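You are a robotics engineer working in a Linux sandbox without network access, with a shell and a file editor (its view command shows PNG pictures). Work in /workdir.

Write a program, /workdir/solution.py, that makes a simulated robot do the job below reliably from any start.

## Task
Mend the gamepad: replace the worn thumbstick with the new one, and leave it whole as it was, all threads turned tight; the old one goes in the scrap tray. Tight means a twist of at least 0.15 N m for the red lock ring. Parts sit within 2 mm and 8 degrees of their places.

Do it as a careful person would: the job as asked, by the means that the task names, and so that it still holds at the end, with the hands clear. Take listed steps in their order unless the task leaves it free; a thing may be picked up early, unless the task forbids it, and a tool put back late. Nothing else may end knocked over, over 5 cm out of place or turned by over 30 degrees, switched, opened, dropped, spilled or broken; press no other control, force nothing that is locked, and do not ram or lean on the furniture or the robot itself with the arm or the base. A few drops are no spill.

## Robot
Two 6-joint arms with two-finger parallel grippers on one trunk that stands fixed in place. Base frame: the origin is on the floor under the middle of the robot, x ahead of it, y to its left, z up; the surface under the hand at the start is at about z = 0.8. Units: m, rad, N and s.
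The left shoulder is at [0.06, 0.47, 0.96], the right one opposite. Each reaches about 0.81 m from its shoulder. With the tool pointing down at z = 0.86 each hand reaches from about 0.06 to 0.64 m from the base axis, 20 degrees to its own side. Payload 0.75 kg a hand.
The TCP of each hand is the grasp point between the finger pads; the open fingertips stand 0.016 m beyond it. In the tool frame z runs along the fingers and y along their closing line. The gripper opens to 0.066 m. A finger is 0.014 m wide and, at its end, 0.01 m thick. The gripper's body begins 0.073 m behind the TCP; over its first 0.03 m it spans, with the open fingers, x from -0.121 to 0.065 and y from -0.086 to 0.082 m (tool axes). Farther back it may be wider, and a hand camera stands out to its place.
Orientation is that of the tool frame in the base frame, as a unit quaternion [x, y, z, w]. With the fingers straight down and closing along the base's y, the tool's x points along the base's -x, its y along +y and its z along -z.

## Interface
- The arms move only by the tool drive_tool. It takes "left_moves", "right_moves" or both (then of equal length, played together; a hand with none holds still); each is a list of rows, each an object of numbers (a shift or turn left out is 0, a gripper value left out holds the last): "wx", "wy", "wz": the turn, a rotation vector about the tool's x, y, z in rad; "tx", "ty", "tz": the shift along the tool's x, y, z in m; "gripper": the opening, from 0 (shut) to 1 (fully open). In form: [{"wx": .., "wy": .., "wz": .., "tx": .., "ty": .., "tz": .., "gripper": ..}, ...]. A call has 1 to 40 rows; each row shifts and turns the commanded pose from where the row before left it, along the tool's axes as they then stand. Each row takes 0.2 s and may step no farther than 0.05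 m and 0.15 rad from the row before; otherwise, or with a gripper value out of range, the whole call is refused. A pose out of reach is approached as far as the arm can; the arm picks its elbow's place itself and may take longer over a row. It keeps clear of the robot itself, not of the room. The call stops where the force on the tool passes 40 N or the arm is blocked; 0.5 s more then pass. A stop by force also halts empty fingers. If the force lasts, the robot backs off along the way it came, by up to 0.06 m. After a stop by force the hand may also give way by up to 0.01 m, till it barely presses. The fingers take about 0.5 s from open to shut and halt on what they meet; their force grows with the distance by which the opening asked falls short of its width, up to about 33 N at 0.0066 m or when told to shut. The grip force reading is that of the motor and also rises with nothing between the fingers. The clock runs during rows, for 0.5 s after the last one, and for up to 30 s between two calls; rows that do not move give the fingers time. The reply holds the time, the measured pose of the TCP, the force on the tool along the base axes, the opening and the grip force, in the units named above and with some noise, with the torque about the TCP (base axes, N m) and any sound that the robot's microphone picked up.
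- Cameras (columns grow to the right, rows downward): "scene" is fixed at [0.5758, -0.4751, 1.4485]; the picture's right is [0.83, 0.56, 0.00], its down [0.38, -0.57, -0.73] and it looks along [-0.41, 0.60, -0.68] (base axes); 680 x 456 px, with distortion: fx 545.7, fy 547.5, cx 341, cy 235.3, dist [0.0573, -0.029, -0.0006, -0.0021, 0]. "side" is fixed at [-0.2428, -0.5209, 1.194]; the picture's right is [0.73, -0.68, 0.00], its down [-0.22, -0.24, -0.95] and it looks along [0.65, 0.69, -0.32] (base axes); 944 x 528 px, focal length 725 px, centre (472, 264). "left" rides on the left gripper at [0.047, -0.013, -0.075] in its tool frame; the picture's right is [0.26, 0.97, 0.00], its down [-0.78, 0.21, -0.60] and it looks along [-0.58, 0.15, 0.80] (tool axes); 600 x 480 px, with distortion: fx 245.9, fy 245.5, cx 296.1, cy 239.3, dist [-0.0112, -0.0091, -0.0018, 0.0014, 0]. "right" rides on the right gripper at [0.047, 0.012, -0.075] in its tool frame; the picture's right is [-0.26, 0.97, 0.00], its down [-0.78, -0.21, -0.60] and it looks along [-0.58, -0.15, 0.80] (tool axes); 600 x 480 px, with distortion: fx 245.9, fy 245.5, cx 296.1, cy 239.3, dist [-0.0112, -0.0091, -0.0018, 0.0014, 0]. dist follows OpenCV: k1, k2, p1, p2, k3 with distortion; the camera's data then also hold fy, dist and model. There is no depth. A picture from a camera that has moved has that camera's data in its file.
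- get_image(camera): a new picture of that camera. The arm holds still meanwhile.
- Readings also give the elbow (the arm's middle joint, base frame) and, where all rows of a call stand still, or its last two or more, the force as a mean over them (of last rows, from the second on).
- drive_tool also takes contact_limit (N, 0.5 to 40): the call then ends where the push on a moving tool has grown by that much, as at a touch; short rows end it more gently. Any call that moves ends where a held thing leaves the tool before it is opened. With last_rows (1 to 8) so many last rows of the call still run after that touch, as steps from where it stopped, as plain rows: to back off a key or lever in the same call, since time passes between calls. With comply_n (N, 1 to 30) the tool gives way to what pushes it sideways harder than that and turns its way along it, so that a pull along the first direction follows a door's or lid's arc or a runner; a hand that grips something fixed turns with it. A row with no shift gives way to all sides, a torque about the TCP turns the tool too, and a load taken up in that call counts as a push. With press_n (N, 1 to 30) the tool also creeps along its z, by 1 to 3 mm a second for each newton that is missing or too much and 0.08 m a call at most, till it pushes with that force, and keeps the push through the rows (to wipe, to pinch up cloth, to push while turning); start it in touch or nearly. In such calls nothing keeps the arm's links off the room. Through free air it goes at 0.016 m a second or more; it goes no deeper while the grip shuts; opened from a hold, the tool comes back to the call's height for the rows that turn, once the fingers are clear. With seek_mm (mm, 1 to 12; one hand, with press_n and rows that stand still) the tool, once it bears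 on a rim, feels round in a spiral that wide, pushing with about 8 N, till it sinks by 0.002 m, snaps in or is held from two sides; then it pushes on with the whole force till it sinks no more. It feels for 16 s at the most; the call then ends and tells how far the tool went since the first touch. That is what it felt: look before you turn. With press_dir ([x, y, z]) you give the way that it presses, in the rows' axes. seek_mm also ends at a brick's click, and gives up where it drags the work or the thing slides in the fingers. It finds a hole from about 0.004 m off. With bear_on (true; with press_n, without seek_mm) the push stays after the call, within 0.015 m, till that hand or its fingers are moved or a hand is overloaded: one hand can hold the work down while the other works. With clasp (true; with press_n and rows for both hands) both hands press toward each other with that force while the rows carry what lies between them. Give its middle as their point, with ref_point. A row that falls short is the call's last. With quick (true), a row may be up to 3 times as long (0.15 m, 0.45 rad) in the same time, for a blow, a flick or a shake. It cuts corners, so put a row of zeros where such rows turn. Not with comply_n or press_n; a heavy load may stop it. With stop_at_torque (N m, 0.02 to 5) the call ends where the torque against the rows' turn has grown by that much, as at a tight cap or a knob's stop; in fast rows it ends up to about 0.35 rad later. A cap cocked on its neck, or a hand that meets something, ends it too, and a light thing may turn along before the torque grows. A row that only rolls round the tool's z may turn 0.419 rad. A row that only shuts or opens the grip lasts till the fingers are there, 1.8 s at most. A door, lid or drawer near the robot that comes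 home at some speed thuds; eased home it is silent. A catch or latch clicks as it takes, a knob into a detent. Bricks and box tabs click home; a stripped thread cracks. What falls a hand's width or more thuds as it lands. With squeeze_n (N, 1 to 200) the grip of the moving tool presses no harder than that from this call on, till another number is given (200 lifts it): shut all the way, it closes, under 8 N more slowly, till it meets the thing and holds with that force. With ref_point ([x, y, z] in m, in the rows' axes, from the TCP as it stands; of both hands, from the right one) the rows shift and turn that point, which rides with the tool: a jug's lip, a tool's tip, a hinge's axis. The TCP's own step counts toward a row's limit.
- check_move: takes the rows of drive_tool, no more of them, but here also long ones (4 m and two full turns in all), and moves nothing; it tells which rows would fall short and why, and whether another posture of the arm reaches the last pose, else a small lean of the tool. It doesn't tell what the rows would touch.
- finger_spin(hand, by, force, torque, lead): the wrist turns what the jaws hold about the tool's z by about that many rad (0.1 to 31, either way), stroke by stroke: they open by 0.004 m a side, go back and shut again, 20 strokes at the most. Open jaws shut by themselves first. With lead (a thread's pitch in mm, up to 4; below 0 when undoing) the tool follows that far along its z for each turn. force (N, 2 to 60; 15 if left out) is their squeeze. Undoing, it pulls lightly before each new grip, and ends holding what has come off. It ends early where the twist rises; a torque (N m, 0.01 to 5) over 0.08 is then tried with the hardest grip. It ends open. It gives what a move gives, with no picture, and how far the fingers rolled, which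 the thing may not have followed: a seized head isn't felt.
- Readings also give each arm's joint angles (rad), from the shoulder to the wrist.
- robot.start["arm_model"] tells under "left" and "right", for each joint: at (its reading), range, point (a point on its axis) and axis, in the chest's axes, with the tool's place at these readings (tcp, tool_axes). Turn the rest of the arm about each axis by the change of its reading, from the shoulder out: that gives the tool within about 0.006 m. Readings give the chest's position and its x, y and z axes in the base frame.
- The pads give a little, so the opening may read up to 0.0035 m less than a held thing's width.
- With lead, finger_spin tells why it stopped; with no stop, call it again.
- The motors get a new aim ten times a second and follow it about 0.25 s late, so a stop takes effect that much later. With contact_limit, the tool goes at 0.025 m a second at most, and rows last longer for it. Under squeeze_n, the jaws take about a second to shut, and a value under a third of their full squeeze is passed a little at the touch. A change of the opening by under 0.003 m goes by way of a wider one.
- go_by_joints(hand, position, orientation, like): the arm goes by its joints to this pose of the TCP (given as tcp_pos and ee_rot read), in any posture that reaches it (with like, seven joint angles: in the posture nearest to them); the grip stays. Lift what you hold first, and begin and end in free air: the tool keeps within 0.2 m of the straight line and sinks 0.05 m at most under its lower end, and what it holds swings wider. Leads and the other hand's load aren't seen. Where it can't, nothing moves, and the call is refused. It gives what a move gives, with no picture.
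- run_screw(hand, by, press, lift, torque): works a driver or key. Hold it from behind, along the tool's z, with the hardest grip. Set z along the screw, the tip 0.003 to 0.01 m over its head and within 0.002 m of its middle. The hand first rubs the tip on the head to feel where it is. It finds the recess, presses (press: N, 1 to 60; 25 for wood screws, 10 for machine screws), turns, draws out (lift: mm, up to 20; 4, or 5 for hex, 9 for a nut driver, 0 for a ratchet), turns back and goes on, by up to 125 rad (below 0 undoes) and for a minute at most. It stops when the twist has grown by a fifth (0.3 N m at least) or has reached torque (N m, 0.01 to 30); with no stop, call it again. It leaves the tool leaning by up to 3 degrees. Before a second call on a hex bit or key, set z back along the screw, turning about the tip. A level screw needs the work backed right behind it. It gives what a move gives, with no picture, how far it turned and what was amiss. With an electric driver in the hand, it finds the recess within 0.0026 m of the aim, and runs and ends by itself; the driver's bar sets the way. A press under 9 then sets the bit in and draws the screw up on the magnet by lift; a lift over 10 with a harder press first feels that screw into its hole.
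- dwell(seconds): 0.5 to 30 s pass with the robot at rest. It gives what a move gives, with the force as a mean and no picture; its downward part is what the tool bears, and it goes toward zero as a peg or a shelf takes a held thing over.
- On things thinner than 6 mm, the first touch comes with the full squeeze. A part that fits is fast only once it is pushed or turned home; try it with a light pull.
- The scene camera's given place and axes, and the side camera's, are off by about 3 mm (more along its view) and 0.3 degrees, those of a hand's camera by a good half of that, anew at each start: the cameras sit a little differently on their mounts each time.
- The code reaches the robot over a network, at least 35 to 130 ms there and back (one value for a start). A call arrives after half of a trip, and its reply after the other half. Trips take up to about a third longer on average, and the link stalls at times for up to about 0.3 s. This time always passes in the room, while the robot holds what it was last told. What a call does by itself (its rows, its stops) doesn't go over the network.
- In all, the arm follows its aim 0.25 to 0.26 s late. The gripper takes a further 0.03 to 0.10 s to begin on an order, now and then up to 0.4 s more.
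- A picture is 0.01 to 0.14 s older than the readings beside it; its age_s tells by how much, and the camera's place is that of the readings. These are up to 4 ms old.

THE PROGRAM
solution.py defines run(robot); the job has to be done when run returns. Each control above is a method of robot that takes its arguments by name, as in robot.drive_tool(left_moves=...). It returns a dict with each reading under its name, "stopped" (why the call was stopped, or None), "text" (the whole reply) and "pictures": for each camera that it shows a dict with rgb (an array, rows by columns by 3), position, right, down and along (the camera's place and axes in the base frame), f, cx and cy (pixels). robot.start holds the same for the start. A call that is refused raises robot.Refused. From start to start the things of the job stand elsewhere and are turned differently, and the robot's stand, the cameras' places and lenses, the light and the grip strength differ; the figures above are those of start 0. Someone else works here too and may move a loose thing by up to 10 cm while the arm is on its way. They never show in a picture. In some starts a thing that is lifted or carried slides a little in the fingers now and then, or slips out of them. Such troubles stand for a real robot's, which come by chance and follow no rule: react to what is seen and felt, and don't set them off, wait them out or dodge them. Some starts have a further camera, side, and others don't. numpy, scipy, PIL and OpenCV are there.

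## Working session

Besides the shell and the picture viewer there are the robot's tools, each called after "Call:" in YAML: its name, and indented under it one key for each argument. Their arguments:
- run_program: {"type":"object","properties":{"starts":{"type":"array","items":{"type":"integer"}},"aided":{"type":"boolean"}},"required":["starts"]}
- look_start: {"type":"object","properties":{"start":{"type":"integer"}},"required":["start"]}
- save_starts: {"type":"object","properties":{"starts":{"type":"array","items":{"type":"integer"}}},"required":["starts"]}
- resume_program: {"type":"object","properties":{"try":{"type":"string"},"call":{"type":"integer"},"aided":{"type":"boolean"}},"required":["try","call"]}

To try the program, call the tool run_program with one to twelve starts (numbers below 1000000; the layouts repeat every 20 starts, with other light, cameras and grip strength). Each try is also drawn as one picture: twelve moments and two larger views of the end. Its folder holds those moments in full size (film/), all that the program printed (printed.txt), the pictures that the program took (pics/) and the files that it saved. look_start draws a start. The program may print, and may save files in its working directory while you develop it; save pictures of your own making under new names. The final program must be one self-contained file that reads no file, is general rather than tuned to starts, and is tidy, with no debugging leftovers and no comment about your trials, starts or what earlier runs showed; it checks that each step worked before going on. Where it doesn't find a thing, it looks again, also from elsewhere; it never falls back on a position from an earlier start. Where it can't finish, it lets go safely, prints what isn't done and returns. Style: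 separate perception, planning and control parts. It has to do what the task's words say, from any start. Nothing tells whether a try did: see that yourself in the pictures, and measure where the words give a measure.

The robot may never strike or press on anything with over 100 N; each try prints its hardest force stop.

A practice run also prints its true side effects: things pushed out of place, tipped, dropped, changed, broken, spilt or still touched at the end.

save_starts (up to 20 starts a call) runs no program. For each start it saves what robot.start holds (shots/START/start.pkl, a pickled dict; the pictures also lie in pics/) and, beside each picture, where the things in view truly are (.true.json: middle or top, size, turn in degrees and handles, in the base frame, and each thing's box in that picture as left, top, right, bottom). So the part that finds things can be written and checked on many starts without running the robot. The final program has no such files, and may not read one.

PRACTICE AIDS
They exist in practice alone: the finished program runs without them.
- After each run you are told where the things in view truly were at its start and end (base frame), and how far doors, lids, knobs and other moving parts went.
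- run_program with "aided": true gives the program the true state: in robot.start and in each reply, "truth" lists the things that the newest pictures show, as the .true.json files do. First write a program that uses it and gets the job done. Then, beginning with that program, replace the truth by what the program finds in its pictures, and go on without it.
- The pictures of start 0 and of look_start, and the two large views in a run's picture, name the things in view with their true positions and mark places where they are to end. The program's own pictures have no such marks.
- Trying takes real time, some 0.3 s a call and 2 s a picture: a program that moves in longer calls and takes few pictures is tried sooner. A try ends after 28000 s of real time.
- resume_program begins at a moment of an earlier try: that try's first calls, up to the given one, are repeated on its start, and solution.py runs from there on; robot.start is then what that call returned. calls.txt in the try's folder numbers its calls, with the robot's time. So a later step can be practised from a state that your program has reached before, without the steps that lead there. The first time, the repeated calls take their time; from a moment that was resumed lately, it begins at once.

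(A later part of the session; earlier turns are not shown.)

```bash
cd /workdir; cat src/d_planning.py
```

```text
# ======================================================================================
# Planning
# ======================================================================================

JOINTS = [0, 1, 3, 4, 5, 6]       # the readings of the joints that move
FULL_OPENING = 66.3
DOWN = turn(Y, np.pi)             # the tool with its fingers straight down
FINGERTIP, CAMERA = np.array([[3.5, 0.0, 16.0], [47.0, 0.0, -75.0]])      # in the tool frame
SPARE = 13.0                      # how much wider than a thing the fingers are opened
LEAST_BEND, FIRM_BEND = 0.25, 0.5  # of the elbow: for any move, and for close work
LINK_MASSES = np.array([0, 0.5, 1.0, 0.3, 0.5, 0.6, 0.3])   # rough shares, at the joints and the tool
STAND_EDGE = np.array([170.0, 840.0])                       # x and z of the robot's own stand, in its base frame
HAND_BALLS, HAND_RADII = [(-21, 3, -110), (-8, 0, -40)], np.array([100, 65])    # what the robot keeps off its stand


def skin(boxes, spacing):
    """Points all over the faces of boxes given as (x0, x1, y0, y1, z0, z1)."""
    points = []
    for limits in np.reshape(boxes, (-1, 3, 2)):
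        grid = lattice(*[np.linspace(low, high, int((high - low) / spacing) + 2) for low, high in limits])
        points.append(grid[((grid == limits[:, 0]) | (grid == limits[:, 1])).any(-1)])
    return np.vstack(points)


PALM = skin([(-36, 36, -76, 76, -102, -72), (-112, -30, -25, 25, -138, -85),
             (30, 65, -28, 28, -95, -68), (-35, 35, -35, 35, -215, -100)], 18)
FINGER = np.vstack([skin([(-2, 9, 0, 4, 11, 16), (-5, 11, 0, 7, 3, 11), (-8, 13, 0, 11, -6, 3)], 5),
                    skin([(-12, 16, 0, 16, -16, -6), (-18, 19, 0, 22, -28, -16), (-27, 33, 0, 25, -72, -28)], 12)])


def hand_points(opening):
    finger = FINGER + (0, opening / 2, 0)
    return np.vstack([PALM, finger, finger * (1, -1, 1)])


class Linkage:
    """An arm's ideal chain, as the motors read it, and a calibration of where it truly is."""

    # Likely sizes of the errors: the base's pose, the joints' zeros, their sag, the tool's place.
    ERRORS = np.r_[8, 8, 4, 0.002, 0.002, 0.01, [0.03] * 3, [0.06] * 3, 1e-6, 2e-5, 3e-5, 1e-4, 1e-4, 1e-6, 2, 2, 2]

    def __init__(self, start, side):
        model = start["arm_model"][side]
        at, point = np.array(model["at"])[JOINTS], 1e3 * np.array(model["point"])[JOINTS]
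        self.root = from_axes(start["chest position"], start["chest axes"]) @ frame(point[1])
        self.limits = np.array(model["range"])[JOINTS]
        self.sense = np.sign(model["axis"][0][2])
        self.upper = (point[2] - point[1]) @ (turn(Z, self.sense * at[0]) @ turn(Y, at[1]))[:3, :3]
        self.fore, self.hand = norm(point[4] - point[2]), norm(1e3 * np.array(model["tcp"]) - point[4])
        self.base, self.errors = np.eye(4), np.zeros(len(self.ERRORS))

    def links(self, q):
        """The frames of the six joints and of the tool, in the robot's base frame."""
        steps = (turn(Z, self.sense * q[..., 0]), turn(Y, q[..., 1]), frame(self.upper) @ turn(Y, q[..., 2]),
                 frame(self.fore * UP) @ turn(Z, self.sense * q[..., 3]), turn(Y, q[..., 4]),
                 turn(Z, self.sense * q[..., 5]), frame(self.hand * UP))
        frames = [self.root]
        for step in steps:
            frames.append(frames[-1] @ step)
        return np.stack(frames[1:], -3)

    def axes(self, links):
        return np.stack([links[..., j, :3, Y] if j in (1, 2, 4) else self.sense * links[..., j, :3, Z]
                         for j in range(6)], -2)

    def jacobian(self, q):
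        links = self.links(q)
        axes = self.axes(links)
        return np.vstack([np.cross(axes, links[6, :3, 3] - links[:6, :3, 3]).T, axes.T])

    def read_pose(self, q):
        return self.links(q)[..., 6, :, :]

    def read_joints(self, pose, q):
        """Coarsely read joint angles, sharpened with the pose that was read beside them."""
        own, weights = self.read_pose(q), np.repeat([1e-2, 1.0], 3)
        miss = np.r_[pose[:3, 3] - own[:3, 3], untwist(pose @ inv(own))[3:]] * weights
        slopes = self.jacobian(q) * weights[:, None]
        return q + np.linalg.solve(slopes.T @ slopes + np.eye(6), slopes.T @ miss)

    def slack(self, q):
        """How far the true joints lie from their readings: a fixed part and sag under the weight."""
        links = self.links(q)
        levers = links[..., None, :, :3, 3] - links[..., :6, None, :3, 3]
        moments = (levers * np.triu(np.tile(LINK_MASSES, (6, 1)))[..., None]).sum(-2)
        return self.errors[6:12] + self.errors[12:18] * (self.axes(links) * np.cross(UP, moments)).sum(-1)

    def true_links(self, q):
        links = twist(self.errors) @ self.base @ self.links(q + self.slack(q))
        links[..., 6, :, :] = links[..., 6, :, :] @ frame(self.errors[18:])
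        return links

    def pose(self, q):
        """Where the tool truly is in the world."""
        return self.true_links(q)[..., 6, :, :]

    def solve(self, pose):
        """The readings at which the tool has a world pose, with the elbow up and the wrist unflipped."""
        local = inv(twist(self.errors) @ self.base @ self.root) @ pose @ frame(-self.errors[18:])
        wrist = place(local, -self.hand * UP)
        upper, crook = norm(self.upper), np.arctan2(self.upper[0], self.upper[2])
        cosine = ((wrist ** 2).sum(-1) - upper ** 2 - self.fore ** 2) / (2 * upper * self.fore)
        bend = np.arccos(np.clip(cosine, -1, 0.99))
        swing = np.arctan2(wrist[..., 1], wrist[..., 0])
        pitch = np.arctan2(norm(wrist[..., :2], axis=-1), wrist[..., 2]) - crook \
            - np.arctan2(self.fore * np.sin(bend), upper + self.fore * np.cos(bend))
        rest = turn(Y, -pitch - bend - crook) @ turn(Z, -swing) @ local
        forearm = self.sense * np.arctan2(rest[..., 1, 2], rest[..., 0, 2])
        roll = self.sense * np.arctan2(rest[..., 2, 1], -rest[..., 2, 0])
        q = np.stack([self.sense * swing, pitch, bend + crook, forearm, slant(rest), roll], -1)
        return q - self.slack(q - self.slack(q - self.errors[6:12]))

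    def strain(self, pose, least_bend=LEAST_BEND):
        """How awkward the posture at a pose is; infinite out of reach, at the stand or with the elbow too straight."""
        q = self.solve(pose)
        margin = np.minimum(q - self.limits[:, 0], self.limits[:, 1] - q).min(-1)
        bend = q[..., 2] + min(0, self.errors[8]) - np.arctan2(self.upper[0], self.upper[2])
        balls = place(self.read_pose(q), HAND_BALLS)
        off_stand = norm(np.maximum(0, balls[..., ::2] - STAND_EDGE), axis=-1) > HAND_RADII
        cost = 20 * np.maximum(0, 0.8 - bend) ** 2 + np.maximum(0, 0.5 - q[..., 4]) + np.maximum(0, 0.4 - margin) \
            + 0.2 * np.maximum(0, abs(q[..., 3]) - 1.2)
        return np.where((margin > 0.12) & (bend > least_bend) & (q[..., 4] > 0.25) & off_stand.all(-1), cost, np.inf)

    def surface(self, q, points):
        """World points on the hand, given in the tool frame, and along the underside of the forearm."""
        links = self.true_links(q)
        share = np.linspace(0, 1, 12)[:, None]
        forearm = links[..., 2, None, :3, 3] * (1 - share) + links[..., 4, None, :3, 3] * share - 40 * UP
        return np.concatenate([place(links[..., 6, :, :], points), forearm], -2)

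    def calibrate(self, sightings):
        """Fits the errors to pairs of readings and tool poses seen against the gamepad."""
        q, seen = (np.array(column) for column in zip(*sightings))
        corners = box((-45, 45), (-75, 75), (15, 45))

        def misses(scaled):
            self.errors = scaled * self.ERRORS
            return np.r_[(place(self.pose(q) @ inv(seen), corners) - corners).ravel() / 0.8, scaled]

        self.errors = least_squares(misses, self.errors / self.ERRORS).x * self.ERRORS


def tool_poses(point, leans=(0, 12, 24, 36, 48, 60, 70), ways=12):
    """Tool poses at a point, leaning every way and turned every way about the fingers."""
    lean, way, spin = np.array([(lean * DEG, way, spin) for lean in leans
                                for way in circle(ways if lean else 1) for spin in circle(12)]).T
    return frame(point) @ turn(Z, way) @ turn(Y, lean) @ turn(Z, spin - way) @ DOWN


def lean_of(pose):
    return np.pi - slant(pose)


# Poses of the tool in a thing's own frame, their costs, and the width of what lies between the fingers.
Grips = namedtuple("Grips", "poses costs width")


def upright_grips(width, spins, tip_height):
    """Grips from straight above, with the wrist on the thing's axis."""
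    return Grips(frame((tip_height + FINGERTIP[2]) * UP) @ turn(Z, np.array(spins)) @ DOWN, np.zeros(len(spins)), width)


def leaning_grips(width, spins, leans, level, beyond, cost, lift=0.0):
    """Grips that lean either way about the closing line, with the fingertips so far beyond a level of the thing's axis.

    The lift keeps the corner of a leaning finger from dipping under that level.
    """
    lean, spin = lattice(np.union1d(leans, np.negative(leans)) * DEG, spins).reshape(-1, 2).T
    aims = frame((level + lift * abs(np.sin(2 * lean)))[:, None] * UP)
    poses = aims @ turn(Z, spin) @ turn(Y, lean) @ DOWN @ frame(beyond * UP - FINGERTIP)
    return Grips(poses, cost + 0.5 * abs(lean), width)


def joined(*grips):
    poses, costs, widths = zip(*grips)
    return Grips(np.concatenate(poses), np.concatenate(costs), widths[0])


def seen_from_aside(grips):
    """The same grips, dearer where the hand's camera would look along the thing's axis and see only its top."""
    sight_lines = grips.poses[:, :3, :3] @ (CAMERA - FINGERTIP)
    off_axis = np.arctan2(norm(sight_lines[:, :2], axis=1), sight_lines[:, 2])
    return grips._replace(costs=grips.costs + np.maximum(0, 1 - off_axis / 0.6))


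def rim_grips(holes, radius, height):
    """Pinches with one finger in a hole of a flat thing and one outside it; each hole's y points to the outer wall."""
    pinches = leaning_grips(RIM_WIDTH, circle(2), (0, 20, 38), height - SHEET / 2, 4.5, 3.0)
    on_rim = frame((0, radius - RIM_WIDTH / 2, 0)) @ pinches.poses
    return joined(*[pinches._replace(poses=hole @ on_rim) for hole in holes])


def repeats(poses, earlier):
    """For each pose of the tool, how many earlier ones put the fingers in much the same place."""
    earlier = np.reshape(earlier, (-1, 4, 4))
    near = norm(place(poses, FINGERTIP)[:, None] - place(earlier, FINGERTIP), axis=-1) < 7
    return (near & (abs(poses[:, :3, Y] @ earlier[:, :3, Y].T) > 0.94)).sum(1)


def tray_places(stick):
    """Poses of a stick on the middle of the tray's floor, and their costs."""
    stances = tool_poses((0, 0, 0), (0, 20, 40, 55)) @ DOWN @ frame(-stick.middle)
    lowest = place(stances, stick.points)[..., 2].min(-1)
    return frame((TRAY_FLOOR - lowest)[:, None] * UP) @ stances, 0.5 * slant(stances)


def holding_stances(points):
    """Poses of the shut hand, leaning well over, in which its fingertips rest on one of the points."""
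    stances = tool_poses((0, 0, 0), (30, 36, 42, 48, 55), 24) @ frame(-FINGERTIP)
    lowest = place(stances, hand_points(0))[..., 2].min(-1)
    stances = (frame(-0.5 * lowest[:, None] * UP) @ stances)[lowest > -8]
    return (frame(points)[:, None] @ stances).reshape(-1, 4, 4)


def crowding(pose, opening, helpers):
    """Costs for poses of a helper's shut hand that come near a hand at a pose, or on its way up from there."""
    points = place(np.array([pose, raised(pose, 25)]), hand_points(opening)).reshape(-1, 3)
    gaps = cKDTree(points).query(place(helpers, hand_points(0)), distance_upper_bound=35)[0].min(-1)
    return np.where(gaps > 12, np.maximum(0, 32 - gaps) / 6, np.inf)


class Room:
    """What stands on the table, as heights over a grid, and the distance to it from any point."""

    STEP = 3.0
    LOW, HIGH = np.array([-270.0, -450.0, 0.0]), np.array([330.0, 420.0, 180.0])
    TALL, SHORT = 126.0, 42.0         # heights assumed for things whose shape is not known

    def __init__(self):
        self.axes = [np.arange(low, high, self.STEP) for low, high in zip(self.LOW, self.HIGH)]
        self.floor = lattice(*self.axes[:2], [0.0])[:, :, 0]
        self.unknown = np.full(self.floor.shape[:2], self.TALL)
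        self.bare = np.zeros(self.unknown.shape, bool)
        self.furnish([])

    def cells(self, points):
        index = np.round((points - self.LOW) / self.STEP).astype(int)
        return tuple(np.clip(index[..., i], 0, len(axis) - 1) for i, axis in enumerate(self.axes))

    def heights(self, bodies):
        """The top of the bodies over each cell, found by looking down from far above."""
        tops, far = np.zeros(self.unknown.shape), 1e6
        for solids, pose in bodies:
            for solid in solids:
                rows, columns = self.cells(place(pose, solid.points))[:2]
                patch = np.s_[rows.min():rows.max() + 1, columns.min():columns.max() + 1]
                rays = (self.floor[patch].reshape(-1, 3) / far - UP) @ pose[:3, :3]
                depth = solid.depth(place(inv(pose), far * UP), rays).reshape(tops[patch].shape)
                tops[patch] = np.maximum(tops[patch], far - depth)
        return tops

    def chart(self, bare, bodies, height):
        """Notes the bare table; whatever else is on it, besides the bodies, is given a height."""
        table = cv2.fillConvexPoly(np.zeros(bare.shape, np.uint8), cv2.convexHull(cv2.findNonZero(np.uint8(bare))), 1)
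        known = ndimage.binary_dilation(self.heights(bodies) > 0, iterations=4)
        clutter = ndimage.binary_opening(ndimage.binary_erosion(table, iterations=5) & ~bare & ~known, np.ones((3, 3)))
        self.unknown = height * clutter
        self.bare = ndimage.binary_erosion(table, iterations=9) & ~clutter

    def furnish(self, bodies):
        self.tops = np.maximum(self.unknown, self.heights(bodies))
        self.field = self.STEP * ndimage.distance_transform_edt(self.axes[2] + self.STEP / 2 > self.tops[..., None])

    def distance(self, points):
        """The distance of points from the things on the table; the table itself is not counted."""
        return self.field[self.cells(points)] - self.STEP / 2 + np.maximum(0, points[..., 2] - self.HIGH[2])

    def free_places(self, thing):
        """Poses in which a thing can rest on bare table, and costs that favour room near the gamepad."""
        space = self.STEP * ndimage.distance_transform_edt(self.bare & (self.tops == 0))
        stances = (turn(Z, circle(8))[:, None] @ thing.rests).reshape(-1, 4, 4)
        near = (space > 20) & (norm(self.floor[..., :2] - WELL, axis=-1) < 240)
        poses = (frame(self.floor[::5, ::5][near[::5, ::5]])[:, None] @ stances).reshape(-1, 4, 4)
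        gaps = space[self.cells(place(poses, np.vstack([thing.points[::5], thing.points[::9] / 2])))[:2]].min(-1)
        costs = norm(poses[:, :2, 3] - WELL, axis=1) / 300 + np.maximum(0, 30 - gaps) / 15
        return poses[gaps > 10], costs[gaps > 10]
```

```bash
cd /workdir; cat src/f_bench.py
```

```text
# ======================================================================================
# Keeping track of the table
# ======================================================================================

WITHIN_REACH = np.array([400.0, 60.0, 800.0])     # the middle of the part of the table that is searched for the gamepad
# From where each hand surveys the table: a point by the gamepad, the camera's bearing and elevation, the distance.
STATIONS = {"left": [((0, 80, 0), 90, 70, 230), ((0, 40, 0), 180, 70, 270),
                     ((30, 40, 0), 0, 75, 270), ((10, -30, 0), -90, 70, 190)],
            "right": [((0, -40, 0), -120, 60, 190), ((0, -150, 0), 180, 70, 270),
                      ((0, -170, 0), -90, 75, 240), ((0, -130, 0), 0, 75, 270)]}


class Bench:
    """What is known of the things on the table, and the looking that keeps it true."""

    def __init__(self, rig):
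        self.rig = rig
        self.cover, self.ring, self.worn, self.new = make_parts()
        self.pad, self.tray, self.block, self.card = make_furniture(self.cover)
        self.fixture = fixture_solids(), np.eye(4)
        self.mounted, self.loose = [self.worn, self.ring, self.cover], [self.card, self.tray, self.new, self.block]

    def bodies(self, without=None):
        known = [self.pad] + [thing for thing in self.loose if not thing.lost]
        return [self.fixture] + [thing.body for thing in known if thing is not without]

    def furnish(self, without=None):
        """Brings the room up to date. The gamepad goes in a little low, since fingers work right over it."""
        bodies = [thing.body for thing in self.loose if not (thing.lost or thing is without or self.rig.holder(thing))]
        self.rig.room.furnish([self.fixture, (self.pad.solids, raised(self.pad.pose, -4)), *bodies])

    def mount(self, part):
        """From now on a part counts as a piece of the gamepad, and its click no longer matters."""
        self.rig.heard = ""
        self.loose.remove(part)
        self.mounted.append(part)
        self.assemble()

    def unmount(self, part):
        if part in self.mounted:
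            self.mounted.remove(part)
            self.loose.append(part)
            part.pose, part.lost = self.pad.pose @ part.seat, False
            self.assemble()

    def assemble(self):
        parts = [solid for part in self.mounted for solid in part.seated_solids()]
        self.pad.solids = shell_solids() + inner_solids() + parts

    def offset(self, part):
        """A part's distance from the axis of its seat, its height over the seat and its tilt."""
        local = inv(self.pad.pose @ part.seat) @ part.pose
        shift = place(local, part.middle) - part.middle
        return norm(shift[:2]), shift[2], slant(local)

    def is_at_seat(self, part):
        aside, height, tilt = self.offset(part)
        return aside < 5 and height < 10 and tilt < 15 * DEG

    def rests_at_seat(self, part):
        return part.seat is not None and not part.lost and not self.rig.holder(part) and self.is_at_seat(part)

    # ---- the first look round

    def first_pictures(self):
        """The pictures of the start and, if those won't do, new ones with the arms out of the way."""
        pictures = self.rig.robot.start["pictures"]
        names = [name for name in ("scene", "side", "left", "right") if name in pictures]
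        yield from (pictures[name] for name in names)
        for arm in self.rig.arms:
            arm.park()
        yield from (self.rig.robot.get_image(camera=name)["pictures"][name] for name in names)

    def locate_pad(self):
        """Finds the gamepad and lays the world frame under it; returns the view that showed it."""
        pad = self.pad
        for picture in self.first_pictures():
            view = View(picture, camera_pose(picture))
            pose = next(search([view], pad, WITHIN_REACH, pad.cue.stances, pad.cue.span))[1]
            found = fit([view], pad.solids, pose, (10, 10, 3, 0.01, 0.01, 0.2))
            if found.quality > 0.5:
                base = inv(frame(found.pose[:3, 3]) @ turn(Z, heading(found.pose)))
                for arm in self.rig.arms:
                    arm.linkage.base = base
                view.pose, pad.lost = base @ view.pose, False
                return view
        raise Trouble("the gamepad was not found")

    def calibrate(self, arm):
        """Looks at the gamepad from the arm's stations to learn where the arm truly is; returns the views."""
        pad, shots, sightings = self.pad, [], []
        for station in STATIONS[arm.side]:
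            view, pose = self.look(arm, *station), np.eye(4)
            if len(sightings) < 2:
                pose = next(search([view], pad, np.zeros(3), turn(Z, np.array([-0.12, 0, 0.12])), (48, 48, 0)))[1]
            found = settle_fit([view], pad.solids, pose, (15, 15, 15, 0.1, 0.1, 0.1), reach=10)
            shots.append((view, arm.q))
            if found.quality > CLEAR_FIT:
                sightings.append((arm.q, inv(found.pose) @ arm.pose))
                arm.linkage.calibrate(sightings)
                trace("note", arm.side, "pad", found.quality, untwist(found.pose) * np.repeat([1, 1e3], 3))
        if len(sightings) < 2:
            raise Trouble(f"the {arm.side} hand did not see the gamepad")
        for view, q in shots:
            view.pose = arm.linkage.pose(q) @ arm.mount
            view.balance()
        arm.gains = np.median([view.gains * np.ones(3) for view, q in shots], 0)
        return [view for view, q in shots]

    def discover_all(self, views):
        """Looks for each loose thing in the views; one that another hid gets a second chance."""
        stick = self.new
        for thing in 2 * self.loose:
            plugged = thing is self.block and not stick.lost and slant(stick.pose) < 0.1 and stick.pose[Z, 3] > 2
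            under_stick = frame(stick.pose[:3, 3] * (1, 1, 0)) @ turn(Z, heading(stick.pose))
            if thing.lost:
                self.discover(views, thing, np.zeros(3), 330, [under_stick] * bool(plugged))
        return not any(thing.lost for thing in self.loose)

    def look_round(self):
        first = self.locate_pad()
        first.balance()
        views = [first] + self.calibrate(self.rig.right) + self.calibrate(self.rig.left)
        self.assemble()
        if not self.discover_all(views):
            views += self.tour()
            self.discover_all(views)
        for thing in (self.tray, self.new):
            if thing.lost:
                raise Trouble(f"the {thing.name} was not found")
        room = self.rig.room
        room.chart(bare_table(views, room.floor), self.bodies(), room.TALL if self.card.lost else room.SHORT)
        self.furnish()

    # ---- keeping track

    def approach(self, arm, point, bearing, elevation, distance):
        """Brings a hand's camera to where it sees a point from about the given direction."""
        self.rig.other(arm).park()
        if not arm.thing:
            arm.set_opening(FULL_OPENING)
        extra = np.repeat([0, 30, 60, 100], len(tool_poses(point)))
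        poses = np.tile(tool_poses(point), (4, 1, 1)) @ frame(-(distance + extra)[:, None] * UP)
        toward = place(poses, arm.mount[:3, 3]) - point
        wish = place(turn(Z, bearing * DEG) @ turn(Y, -elevation * DEG), (1, 0, 0))
        off = np.arccos(np.clip(toward @ wish / norm(toward, axis=1), -1, 1))
        arm.travel(poses[arm.choose(poses, 2 * off + extra / 60, arm.opening, 10)])

    def look(self, arm, *station):
        self.approach(arm, *station)
        return arm.photograph()

    def tour(self):
        """Views of the whole table from other places than the first ones."""
        return [self.look(arm, point, bearing + 45, elevation, distance - 40)
                for arm in self.rig.arms for point, bearing, elevation, distance in STATIONS[arm.side]]

    def nearest(self, point):
        """The arm whose shoulder is nearest to a point."""
        return min(self.rig.arms, key=lambda arm: norm(place(arm.linkage.base, arm.linkage.root[:3, 3]) - point))

    def discover(self, views, thing, centre, reach, guesses=()):
        pose = find(views, thing, centre, reach, self.bodies(thing), guesses)
        if pose is not None:
            thing.seen_at(pose)
        return pose is not None

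    def seek(self, thing):
        """Looks for a lost thing about its last place, then all over the table."""
        centre = thing.pose[:3, 3] * (1, 1, 0)
        over_seat = thing.seat is not None and self.offset(thing)[0] < 15
        guesses = [thing.pose] + ([raised(self.pad.pose @ thing.seat, 2)] if over_seat else [])
        views = [self.look(self.nearest(centre), centre, bearing, 65, 140) for bearing in (90, 180, -90)]
        if not (self.discover(views, thing, centre, 140, guesses)
                or self.discover(views + self.tour(), thing, np.zeros(3), 330)):
            raise Trouble(f"the {thing.name} was not found")
        self.furnish()

    def sight(self, arm, *things):
        """Takes a picture and finds in it anew what the hand holds and the given things."""
        if arm.slipped:
            raise Trouble(f"the {arm.thing.name} has slipped out of the fingers")
        view = arm.photograph()
        if arm.thing:
            arm.thing.pose = arm.pose @ arm.held
            fingertips = arm.pose @ frame(FINGERTIP)
            pose = refit(view, arm.thing, (3, 1, 3, 0.03, 0.12, 0.06), fingertips, self.bodies(arm.thing))
            if pose is not None:
                arm.thing.pose, arm.held = pose, inv(arm.pose) @ pose
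        for thing in things:
            spread = (3, 3, 2, 0.02, 0.02, 0.06) if thing in (self.pad, self.tray) else (3, 3, 2, 0.04, 0.04, 0.15)
            pose = refit(view, thing, spread, frame(place(thing.pose, thing.middle)), self.bodies(thing))
            if pose is None:
                thing.lost = True
                raise Trouble(f"the {thing.name} is not seen where it was")
            riders = [part for part in self.loose if thing is self.pad and self.rests_at_seat(part)]
            for part in riders:
                part.pose = pose @ inv(thing.pose) @ part.pose
            thing.seen_at(pose)
        return view

    def tray_is_filled(self):
        """Looks into the scrap tray, if need be from a second side."""
        centre = self.tray.pose[:3, 3]
        arm = self.nearest(centre)
        for bearing in (180, 90):
            self.approach(arm, centre, bearing, 80, 130)
            area = dull_area(self.sight(arm, self.tray), self.tray)
            trace("note", "tray area", area)
            if area > 120:
                return True
        return False
```

```bash
cd /workdir; cat src/g_skills.py
```

```text
# ======================================================================================
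# Skills: what the hands can do, guided by their cameras
# ======================================================================================

# How a thing is brought down: the heights over its place at which it enters something narrow, how
# closely it is lined up there, the height it is steered to, and the one under which it has arrived.
Descent = namedtuple("Descent", "gates within aim arrived")
ONTO_TABLE = Descent((10.0,), 2.0, -10.0, 13.0)
HOVER = 2.7
DITHER = place(turn(Z, 2.4 * np.arange(10)), (1, 0, 0)) * np.r_[0, 0, np.linspace(0.9, 1.9, 8)][:, None]    # a spiral
ACROSS = np.array([np.pi, -np.pi]) / 2        # the spins with which the fingers close along a thing's x
STICK_LEANS = (0, 15, 30, 45, 55, 75, 90, 105, 120)
CAP_GRIPS = leaning_grips(STICK_WIDTH, circle(4), STICK_LEANS[:5], 36.0, 8.0, 0.0)
BODY_GRIPS = leaning_grips(STICK_WIDTH, circle(4), STICK_LEANS, 17.0, 0.0, 0.0, lift=3.7)     # clear of the well's rim
ROUGH_GRIPS = joined(BODY_GRIPS, leaning_grips(STICK_WIDTH, circle(4), STICK_LEANS, 14.5, 0.0, 0.2),
                     leaning_grips(STICK_WIDTH, circle(4), STICK_LEANS, 12.0, -2.0, 0.4),
                     leaning_grips(STICK_WIDTH, circle(8), STICK_LEANS, 36.5, 3.0, 1.0))
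SEATED_COVER_GRIPS = upright_grips(2 * COVER_RADIUS, ACROSS, 4.5)
COVER_GRIPS = joined(SEATED_COVER_GRIPS, leaning_grips(2 * COVER_RADIUS, ACROSS, (20, 38), 7.5, 3.0, 2.0))
COVER_RIM_GRIPS = rim_grips([turn(Z, end) @ frame((*WELL, 0)) @ turn(Z, way * DEG)
                             for end in circle(2) for way in range(-90, 91, 45)], COVER_RADIUS, COVER_HEIGHT)
RING_GRIPS = joined(upright_grips(2 * RING_RADIUS, circle(12), 3.0),
                    leaning_grips(2 * RING_RADIUS, circle(12), (20, 38), 5.8, 2.5, 2.0))
RING_RIM_GRIPS = rim_grips(turn(Z, circle(12)), RING_RADIUS, RING_HEIGHT)
STROKE = 96 * DEG         # as far as the fingers can go round the ring without meeting the trackball's retainer
RING_SPARE = 8.0
THREAD_TURNS = 2.1
TIGHT = 0.25              # N m, with a margin over what is asked


class Skills:
    def __init__(self, bench):
        self.bench, self.rig, self.pad, self.ring = bench, bench.rig, bench.pad, bench.ring
        self.wound, self.resisting = THREAD_TURNS, False      # the ring's turns on its thread, and whether it ran up
        self.shunned = []                                     # poses of a hand that were blocked or gave no view

    @property
    def worker(self):
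        """The arm that does what needs an upright hand over the thumbstick's well."""
        return self.bench.nearest(place(self.pad.pose, (*WELL, 0)))

    def grips(self, thing, to_seat=False):
        """The sets of grips for a thing: to set it in, to take it off its seat, or else just to move it."""
        if thing is self.ring:
            setting, taking, moving = [RING_GRIPS], [RING_GRIPS], [RING_GRIPS, RING_RIM_GRIPS]
        elif thing is self.bench.cover:
            setting, taking, moving = [COVER_GRIPS], [SEATED_COVER_GRIPS], [COVER_GRIPS, COVER_RIM_GRIPS]
        else:
            setting, taking, moving = [seen_from_aside(BODY_GRIPS)], [CAP_GRIPS], [ROUGH_GRIPS]
        return setting if to_seat else taking if self.bench.rests_at_seat(thing) else moving

    # ---- picking up

    def plan(self, thing, places, costs, surcharges, to_seat=False):
        """The arm, the set of grips and the number in it that best suit where a thing is and where it may go.

        surcharges holds for each arm a further cost of its grips. Only to move a thing aside may the
        fingers brush others.
        """
        least_bend, offers = FIRM_BEND if to_seat else LEAST_BEND, []
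        resting = raised(thing.pose, max(0, -place(thing.pose, thing.points)[:, Z].min()))
        self.bench.furnish(thing)
        for (arm, surcharge), grips in product(surcharges.items(), self.grips(thing, to_seat)):
            takes, opening = resting @ grips.poses, grips.width + SPARE
            own = arm.rating(takes, opening, -2 if self.bench.rests_at_seat(thing) else 0)
            if not to_seat:
                own = np.minimum(own, 6 + arm.rating(takes, opening, -4))
            own += grips.costs + surcharge + 5 * repeats(takes, self.shunned)
            for number in np.argsort(own)[:min(10, np.isfinite(own).sum())]:
                puts = places @ grips.poses[number]
                cost = arm.cheapest(puts, costs + own[number], takes[number], opening, -2, least_bend, alone=True)[0]
                offers.append((cost + arm.detour(takes[number], arm.pose), arm, grips, number))
        self.bench.furnish()
        cost, arm, grips, number = min(offers, key=lambda offer: offer[0], default=(np.inf, None, None, None))
        if np.isinf(cost):
            raise Awkward(f"no hand can take the {thing.name} to its place")
        trace("note", "plan", thing.name, arm.side, cost, grips.width, thing.pose @ grips.poses[number])
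        return arm, grips, number

    def take_hold(self, arm, thing, pose, width, spare=SPARE):
        """Brings the open fingers down to a pose about a thing, looking twice on the way, and shuts them."""
        watched, grip = self.pad if self.bench.rests_at_seat(thing) else thing, inv(thing.pose) @ pose
        arm.set_opening(FULL_OPENING if watched is thing else width + spare)
        arm.travel(arm.above(pose, 35))
        self.bench.sight(arm, watched)
        arm.settle(raised(thing.pose @ grip, 22), 1.5)
        self.bench.sight(arm, watched)
        pose = thing.pose @ grip
        arm.set_opening(width + spare)
        arm.settle(raised(pose, 12), 1.0)
        if not arm.steer(pose) and arm.miss(pose)[Z] < -2:
            self.shunned.append(pose)
            arm.rise()
            raise Awkward(f"something is in the way of the fingers at the {thing.name}")
        self.close_on(arm, thing, pose, width)

    @staticmethod
    def close_on(arm, thing, pose, width):
        """Shuts the fingers at a pose; a thing that they span gives way along their closing line."""
        arm.settle(pose, 0.8, 2)
        arm.grip(thing, width)
        if width > RIM_WIDTH:
            arm.held[Y, 3] -= place(arm.held, thing.middle)[Y]
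        trace("truth", thing.name)

    def fetch(self, thing, places, costs, to_seat=False):
        """The arm that holds a thing, after picking it up if need be."""
        arm = self.rig.holder(thing)
        if arm is None:
            arm, grips, number = self.plan(thing, places, costs, dict.fromkeys(self.rig.arms, 0.0), to_seat)
            self.rig.other(arm).park()
            self.take_hold(arm, thing, thing.pose @ grips.poses[number], grips.width)
            self.bench.furnish()
            arm.line(raised(arm.pose, 20), pace=3)
            arm.rise()
        return arm

    def draw_out(self, arm, clear):
        """Lifts the held part off its seat, and on until it is so high; tells whether it left the gamepad behind."""
        part, start, pad_at_rest = arm.thing, arm.pose, self.pad.pose

        def measure():
            self.bench.sight(arm, self.pad)
            trace("note", "drawn", self.bench.offset(part)[1], "pad lifted", (self.pad.pose - pad_at_rest)[Z, 3])
            drawn, lifted = self.bench.offset(part)[1], (self.pad.pose - pad_at_rest)[Z, 3]
            return drawn, lifted > 2.5 + max(0, drawn) / 3

        def over_seat(level):
            return frame(place(self.pad.pose @ part.seat, level * UP), part.pose[:3, :3]) @ inv(arm.held)

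        part.pose = arm.pose @ arm.held
        loosened = raised(start, np.clip(7.5 - self.bench.offset(part)[1], 2, 7))
        for pull in (1, 10, 14):
            arm.line(loosened, force=pull, pace=2)
            height, pad_lifted = measure()
            if height > 5.5 or pad_lifted:
                break
        for _ in range(4):
            if 5 < height < clear - 2 and not pad_lifted:
                arm.settle(over_seat(height), 0.6, 2)
                arm.steer(over_seat(clear), way=1)
                height, pad_lifted = measure()
        if height < clear - 2 or pad_lifted:
            arm.line(start, force=0, pace=2)
            self.pad.pose = pad_at_rest
            return False
        self.bench.furnish()
        return True

    def help_for(self, puller, part, stances):
        """For each grip on a part, the costs of the stances in which the other hand could hold the gamepad down."""
        helper, grips = self.rig.other(puller), self.grips(part)[0]
        takes, poses = part.pose @ grips.poses, self.pad.pose @ stances
        costs = helper.effort(raised(poses, -15)) / 2 + 5 * repeats(poses, self.shunned)
        within = np.isfinite(costs)
        table = np.full((len(takes), len(poses)), np.inf)
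        if within.any():
            costs[within] += helper.tightness(poses[within], 0, -4, alone=True)
            for row, take in zip(table, takes):
                if np.isfinite(puller.effort(take)):
                    row[within] = costs[within] + crowding(take, grips.width + SPARE, poses[within])
        return table

    def hold_down(self, arm, stance):
        """Leans on the gamepad's shell with the shut fingers."""
        trace("note", "hold", arm.side, stance)
        arm.set_opening(FULL_OPENING)
        arm.travel(arm.above(self.pad.pose @ stance))
        try:
            self.bench.sight(arm, self.pad)
        except Trouble:
            self.shunned.append(self.pad.pose @ stance)
            raise
        arm.set_opening(0)
        arm.press(self.pad.pose @ stance, 12)

    def pull_off(self, part, hold_points, places, costs, clear):
        """One hand holds the gamepad down while the other pulls a part out of it."""
        self.bench.furnish()
        stances = holding_stances(hold_points)
        helps = {arm: self.help_for(arm, part, stances) for arm in self.rig.arms}
        puller, grips, number = self.plan(part, places, costs, {arm: table.min(1) for arm, table in helps.items()})
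        helper = self.rig.other(puller)
        puller.park()
        self.hold_down(helper, stances[helps[puller][number].argmin()])
        try:
            self.take_hold(puller, part, part.pose @ grips.poses[number], grips.width)
            if not self.draw_out(puller, clear):
                puller.release()
                raise Trouble(f"the {part.name} did not come free")
        finally:
            helper.line(raised(backed(helper.pose, 12), 8), pace=4)
            helper.line(raised(backed(helper.pose, 50), 10))
            helper.park()
        puller.rise()

    # ---- putting down

    def line_up(self, arm, goal, gate, within, watched):
        """Hovers over a gate, looking and correcting until the held thing would pass it."""
        for _ in range(5):
            arm.settle(frame(HOVER * arm.arc) @ goal(gate), within, pace=6)
            self.bench.sight(arm, *watched)
            trace("note", "aside", arm.aside(goal(gate)), arm.miss(goal(gate))[Z])
            if norm(arm.aside(goal(gate))) < 1.2 * within:
                break
        trace("truth", arm.thing.name)

    def put(self, arm, base, places, costs, descent):
        """Brings the held thing down at the best of some places, given on a base or else on the table."""
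        watched, shift, height = [base] if base else [], np.zeros(3), np.inf

        def goal(level):
            return frame(shift + level * UP) @ (base.pose if base else np.eye(4)) @ places @ inv(arm.held)

        self.bench.sight(arm)
        self.bench.furnish()
        if not base:    # fingers that stand out under the thing meet the table before it does
            drops = np.clip(-place(goal(0), hand_points(arm.opening + SPARE))[..., Z].min(-1), 0, 12)
            places, costs = frame(drops[:, None] * UP) @ places, costs + drops / 4
        places = places[arm.choose(goal(descent.arrived if base else 1.0), costs, arm.opening + SPARE, -2)]
        arm.travel(arm.above(goal(0), descent.gates[0] + 13))
        self.bench.sight(arm, *watched)
        for shift in DITHER:
            for gate, below in zip(descent.gates, [gate + HOVER for gate in descent.gates[1:]] + [descent.aim]):
                if gate < height + 3:
                    self.line_up(arm, goal, gate, descent.within, watched)
                    if not arm.steer(frame(-2 * arm.arc) @ goal(gate), by_shoulder=True):
                        break
                if not arm.steer(goal(below)):
                    break
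            self.bench.sight(arm, *watched)
            height = -arm.miss(goal(0))[Z]
            trace("note", "put", arm.thing.name, "height", height, arm.miss(goal(0)))
            trace("truth", arm.thing.name)
            if height < descent.arrived:
                return
        raise Awkward(f"the {arm.thing.name} stuck {height:.0f} mm over its place")

    @staticmethod
    def let_go(arm, lift=22):
        arm.release()
        arm.line(raised(arm.pose, lift), pace=6)

    def table_places(self, thing):
        """Free places on the table, with costs that tell how well the thing could get from there to its seat."""
        self.bench.furnish(thing)
        places, costs = self.rig.room.free_places(thing)
        grips = self.grips(thing, to_seat=True)[0]
        opening = grips.width + SPARE
        seats, onward = raised(self.pad.pose @ thing.seat, 7) @ turn(Z, circle(4)), np.full(len(places), 12.0)
        for arm, (grip, cost) in product(self.rig.arms, zip(grips.poses, grips.costs)):
            at_seat = cost + arm.rating(seats @ grip, opening, -2, FIRM_BEND).min()
            open_ = onward > at_seat + 0.2
            at_place = arm.rating(places[open_] @ grip, opening, 2, ceiling=onward[open_] - at_seat)
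            onward[open_] = np.minimum(onward[open_], at_seat + at_place)
        toppling = (slant(places) < 0.1) * (len(thing.rests) > 1)
        return places, costs + onward / 2 + toppling

    def set_aside(self, thing):
        """Lays a thing on a free part of the table."""
        places, costs = self.table_places(thing)
        arm = self.fetch(thing, places, costs)
        self.put(arm, None, places, costs, ONTO_TABLE)
        self.let_go(arm)
        self.bench.sight(arm, thing)
        self.bench.furnish()
        trace("truth", thing.name)
        arm.rise()

    def set_in(self, part, spins, descent):
        """Brings a part down on its seat, turned by one of spins(held), and lets go of it there."""
        try:
            seats = raised(self.pad.pose @ part.seat @ turn(Z, spins(np.eye(4))), descent.arrived)
            arm = self.fetch(part, seats, 0.0, to_seat=True)
            self.put(arm, self.pad, part.seat @ turn(Z, spins(arm.held)), 0.0, descent)
        except Awkward:
            for arm in self.rig.arms:
                arm.rise()
            self.set_aside(part)
            raise
        self.let_go(arm, 28)
        self.inspect(arm, part)
        arm.rise()
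        if not self.bench.rests_at_seat(part):
            raise Trouble(f"the {part.name} did not stay on its seat")

    def inspect(self, arm, part):
        self.bench.sight(arm, self.pad, part)
        trace("note", "offset", *self.bench.offset(part))
        trace("truth", part.name)

    def push_home(self, part, point, force):
        """Presses on a point of a part with the shut fingers; returns its height over its seat, as felt and seen."""
        arm = self.worker
        self.rig.other(arm).park()
        stances = turn(Z, heading(self.pad.pose) + ACROSS) @ DOWN @ frame(-FINGERTIP)
        stance = stances[arm.choose(frame(place(part.pose, point) + 25 * UP) @ stances, 0.0, 0)]
        arm.set_opening(FULL_OPENING)
        arm.travel(arm.above(frame(place(part.pose, point)) @ stance, 20))
        self.inspect(arm, part)
        arm.set_opening(0)
        arm.press(frame(place(part.pose, point)) @ stance, force)
        part.pose = raised(part.pose, place(arm.pose, FINGERTIP)[Z] - place(part.pose, point)[Z])
        felt = self.bench.offset(part)[1]
        trace("note", "pressed", *self.bench.offset(part))
        arm.line(raised(arm.pose, 20))
        arm.set_opening(FULL_OPENING)
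        self.inspect(arm, part)
        arm.rise()
        return (felt + self.bench.offset(part)[1]) / 2

    def click_in(self, part, point, home):
        """Presses on a part, again and harder if it is nearly home; tells whether it has clicked into its seat.

        A click may go unheard, so a part also counts as home if the harder push leaves it under that height.
        """
        for force in (16, 24):
            height = self.push_home(part, point, force)
            if height < 1.5 if self.rig.latched else height > 4:
                break
        if self.rig.latched and height > 3:
            raise Trouble(f"the {part.name} has clicked, but stands {height:.0f} mm proud")
        return self.rig.latched or height < home

    # ---- turning

    def turning_grip(self, part, spins, tip_height, angle):
        """Of some upright grips over a part's seat, the one from which the wrist has most room to turn by an angle."""
        poses = self.pad.pose @ part.seat @ upright_grips(0, spins, tip_height).poses
        return poses[abs(self.worker.wrist_at(poses) + angle / 2).argmin()]

    def quarter_turn(self, stick):
        """Turns a stick that stands in the well by its cap, till its next side faces the way that this one should."""
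        arm = self.worker
        angle = np.pi / 2 + wrapped(heading(inv(self.pad.pose) @ stick.pose), np.pi / 2)
        self.rig.other(arm).park()
        grip = self.turning_grip(stick, circle(4), self.bench.offset(stick)[1] + 30, angle)
        self.take_hold(arm, stick, grip, STICK_WIDTH)
        arm.roll(angle)
        self.let_go(arm, 25)
        self.inspect(arm, stick)
        arm.rise()

    def grip_ring(self, angle):
        """Takes hold of the seated ring where a stroke by an angle begins."""
        def start():
            return self.turning_grip(self.ring, ACROSS + angle / 2, 3.5, angle)

        arm = self.worker
        if norm((start() - arm.pose)[:3, 3]) > 8:
            self.rig.other(arm).park()
            self.take_hold(arm, self.ring, start(), RING_GRIPS.width, RING_SPARE)
        else:
            arm.steer(start(), way=1, by_shoulder=True)
            arm.roll(arm.wrist_at(start()) - arm.wrist)
            self.inspect(arm, self.ring)
            self.close_on(arm, self.ring, start(), RING_GRIPS.width)
        return arm

    def unscrew(self):
        """Undoes the ring until it must be free, then tries after each stroke whether it lifts off."""
        self.wound, self.resisting = np.clip(self.wound, 0, THREAD_TURNS), False
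        while self.wound > -1.5:
            arm = self.grip_ring(-STROKE)
            self.wound -= STROKE / TURN
            free = self.wound < -0.35
            arm.roll(-STROKE, force=2.0 * free)
            if free and self.draw_out(arm, 23):
                return arm.rise()
            arm.release(RING_SPARE)
        raise Trouble("the lock ring does not come off")

    def screw_on(self):
        """Turns the ring clockwise until it resists, then tries its twist with a fresh grip.

        Tells whether it is tight and home: a ring that resists before it has had its turns is cocked.
        """
        arm, tight = self.worker, False
        while not tight and self.wound < THREAD_TURNS + 2.2:
            start = self.grip_ring(STROKE).wrist
            if self.resisting:
                tight = self.resisting = arm.wring(TIGHT)
            else:
                self.resisting = not arm.rolls_freely(STROKE, -3.0)
            self.wound += (arm.wrist - start) / TURN
            trace("note", "wound", self.wound)
            trace("truth", self.ring.name)
            arm.release(RING_SPARE)
        arm.line(raised(arm.pose, 20), pace=6)
        self.inspect(arm, self.ring)
        arm.rise()
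        return tight and self.wound > THREAD_TURNS - 0.3 and self.bench.offset(self.ring)[1] < 1.5
```

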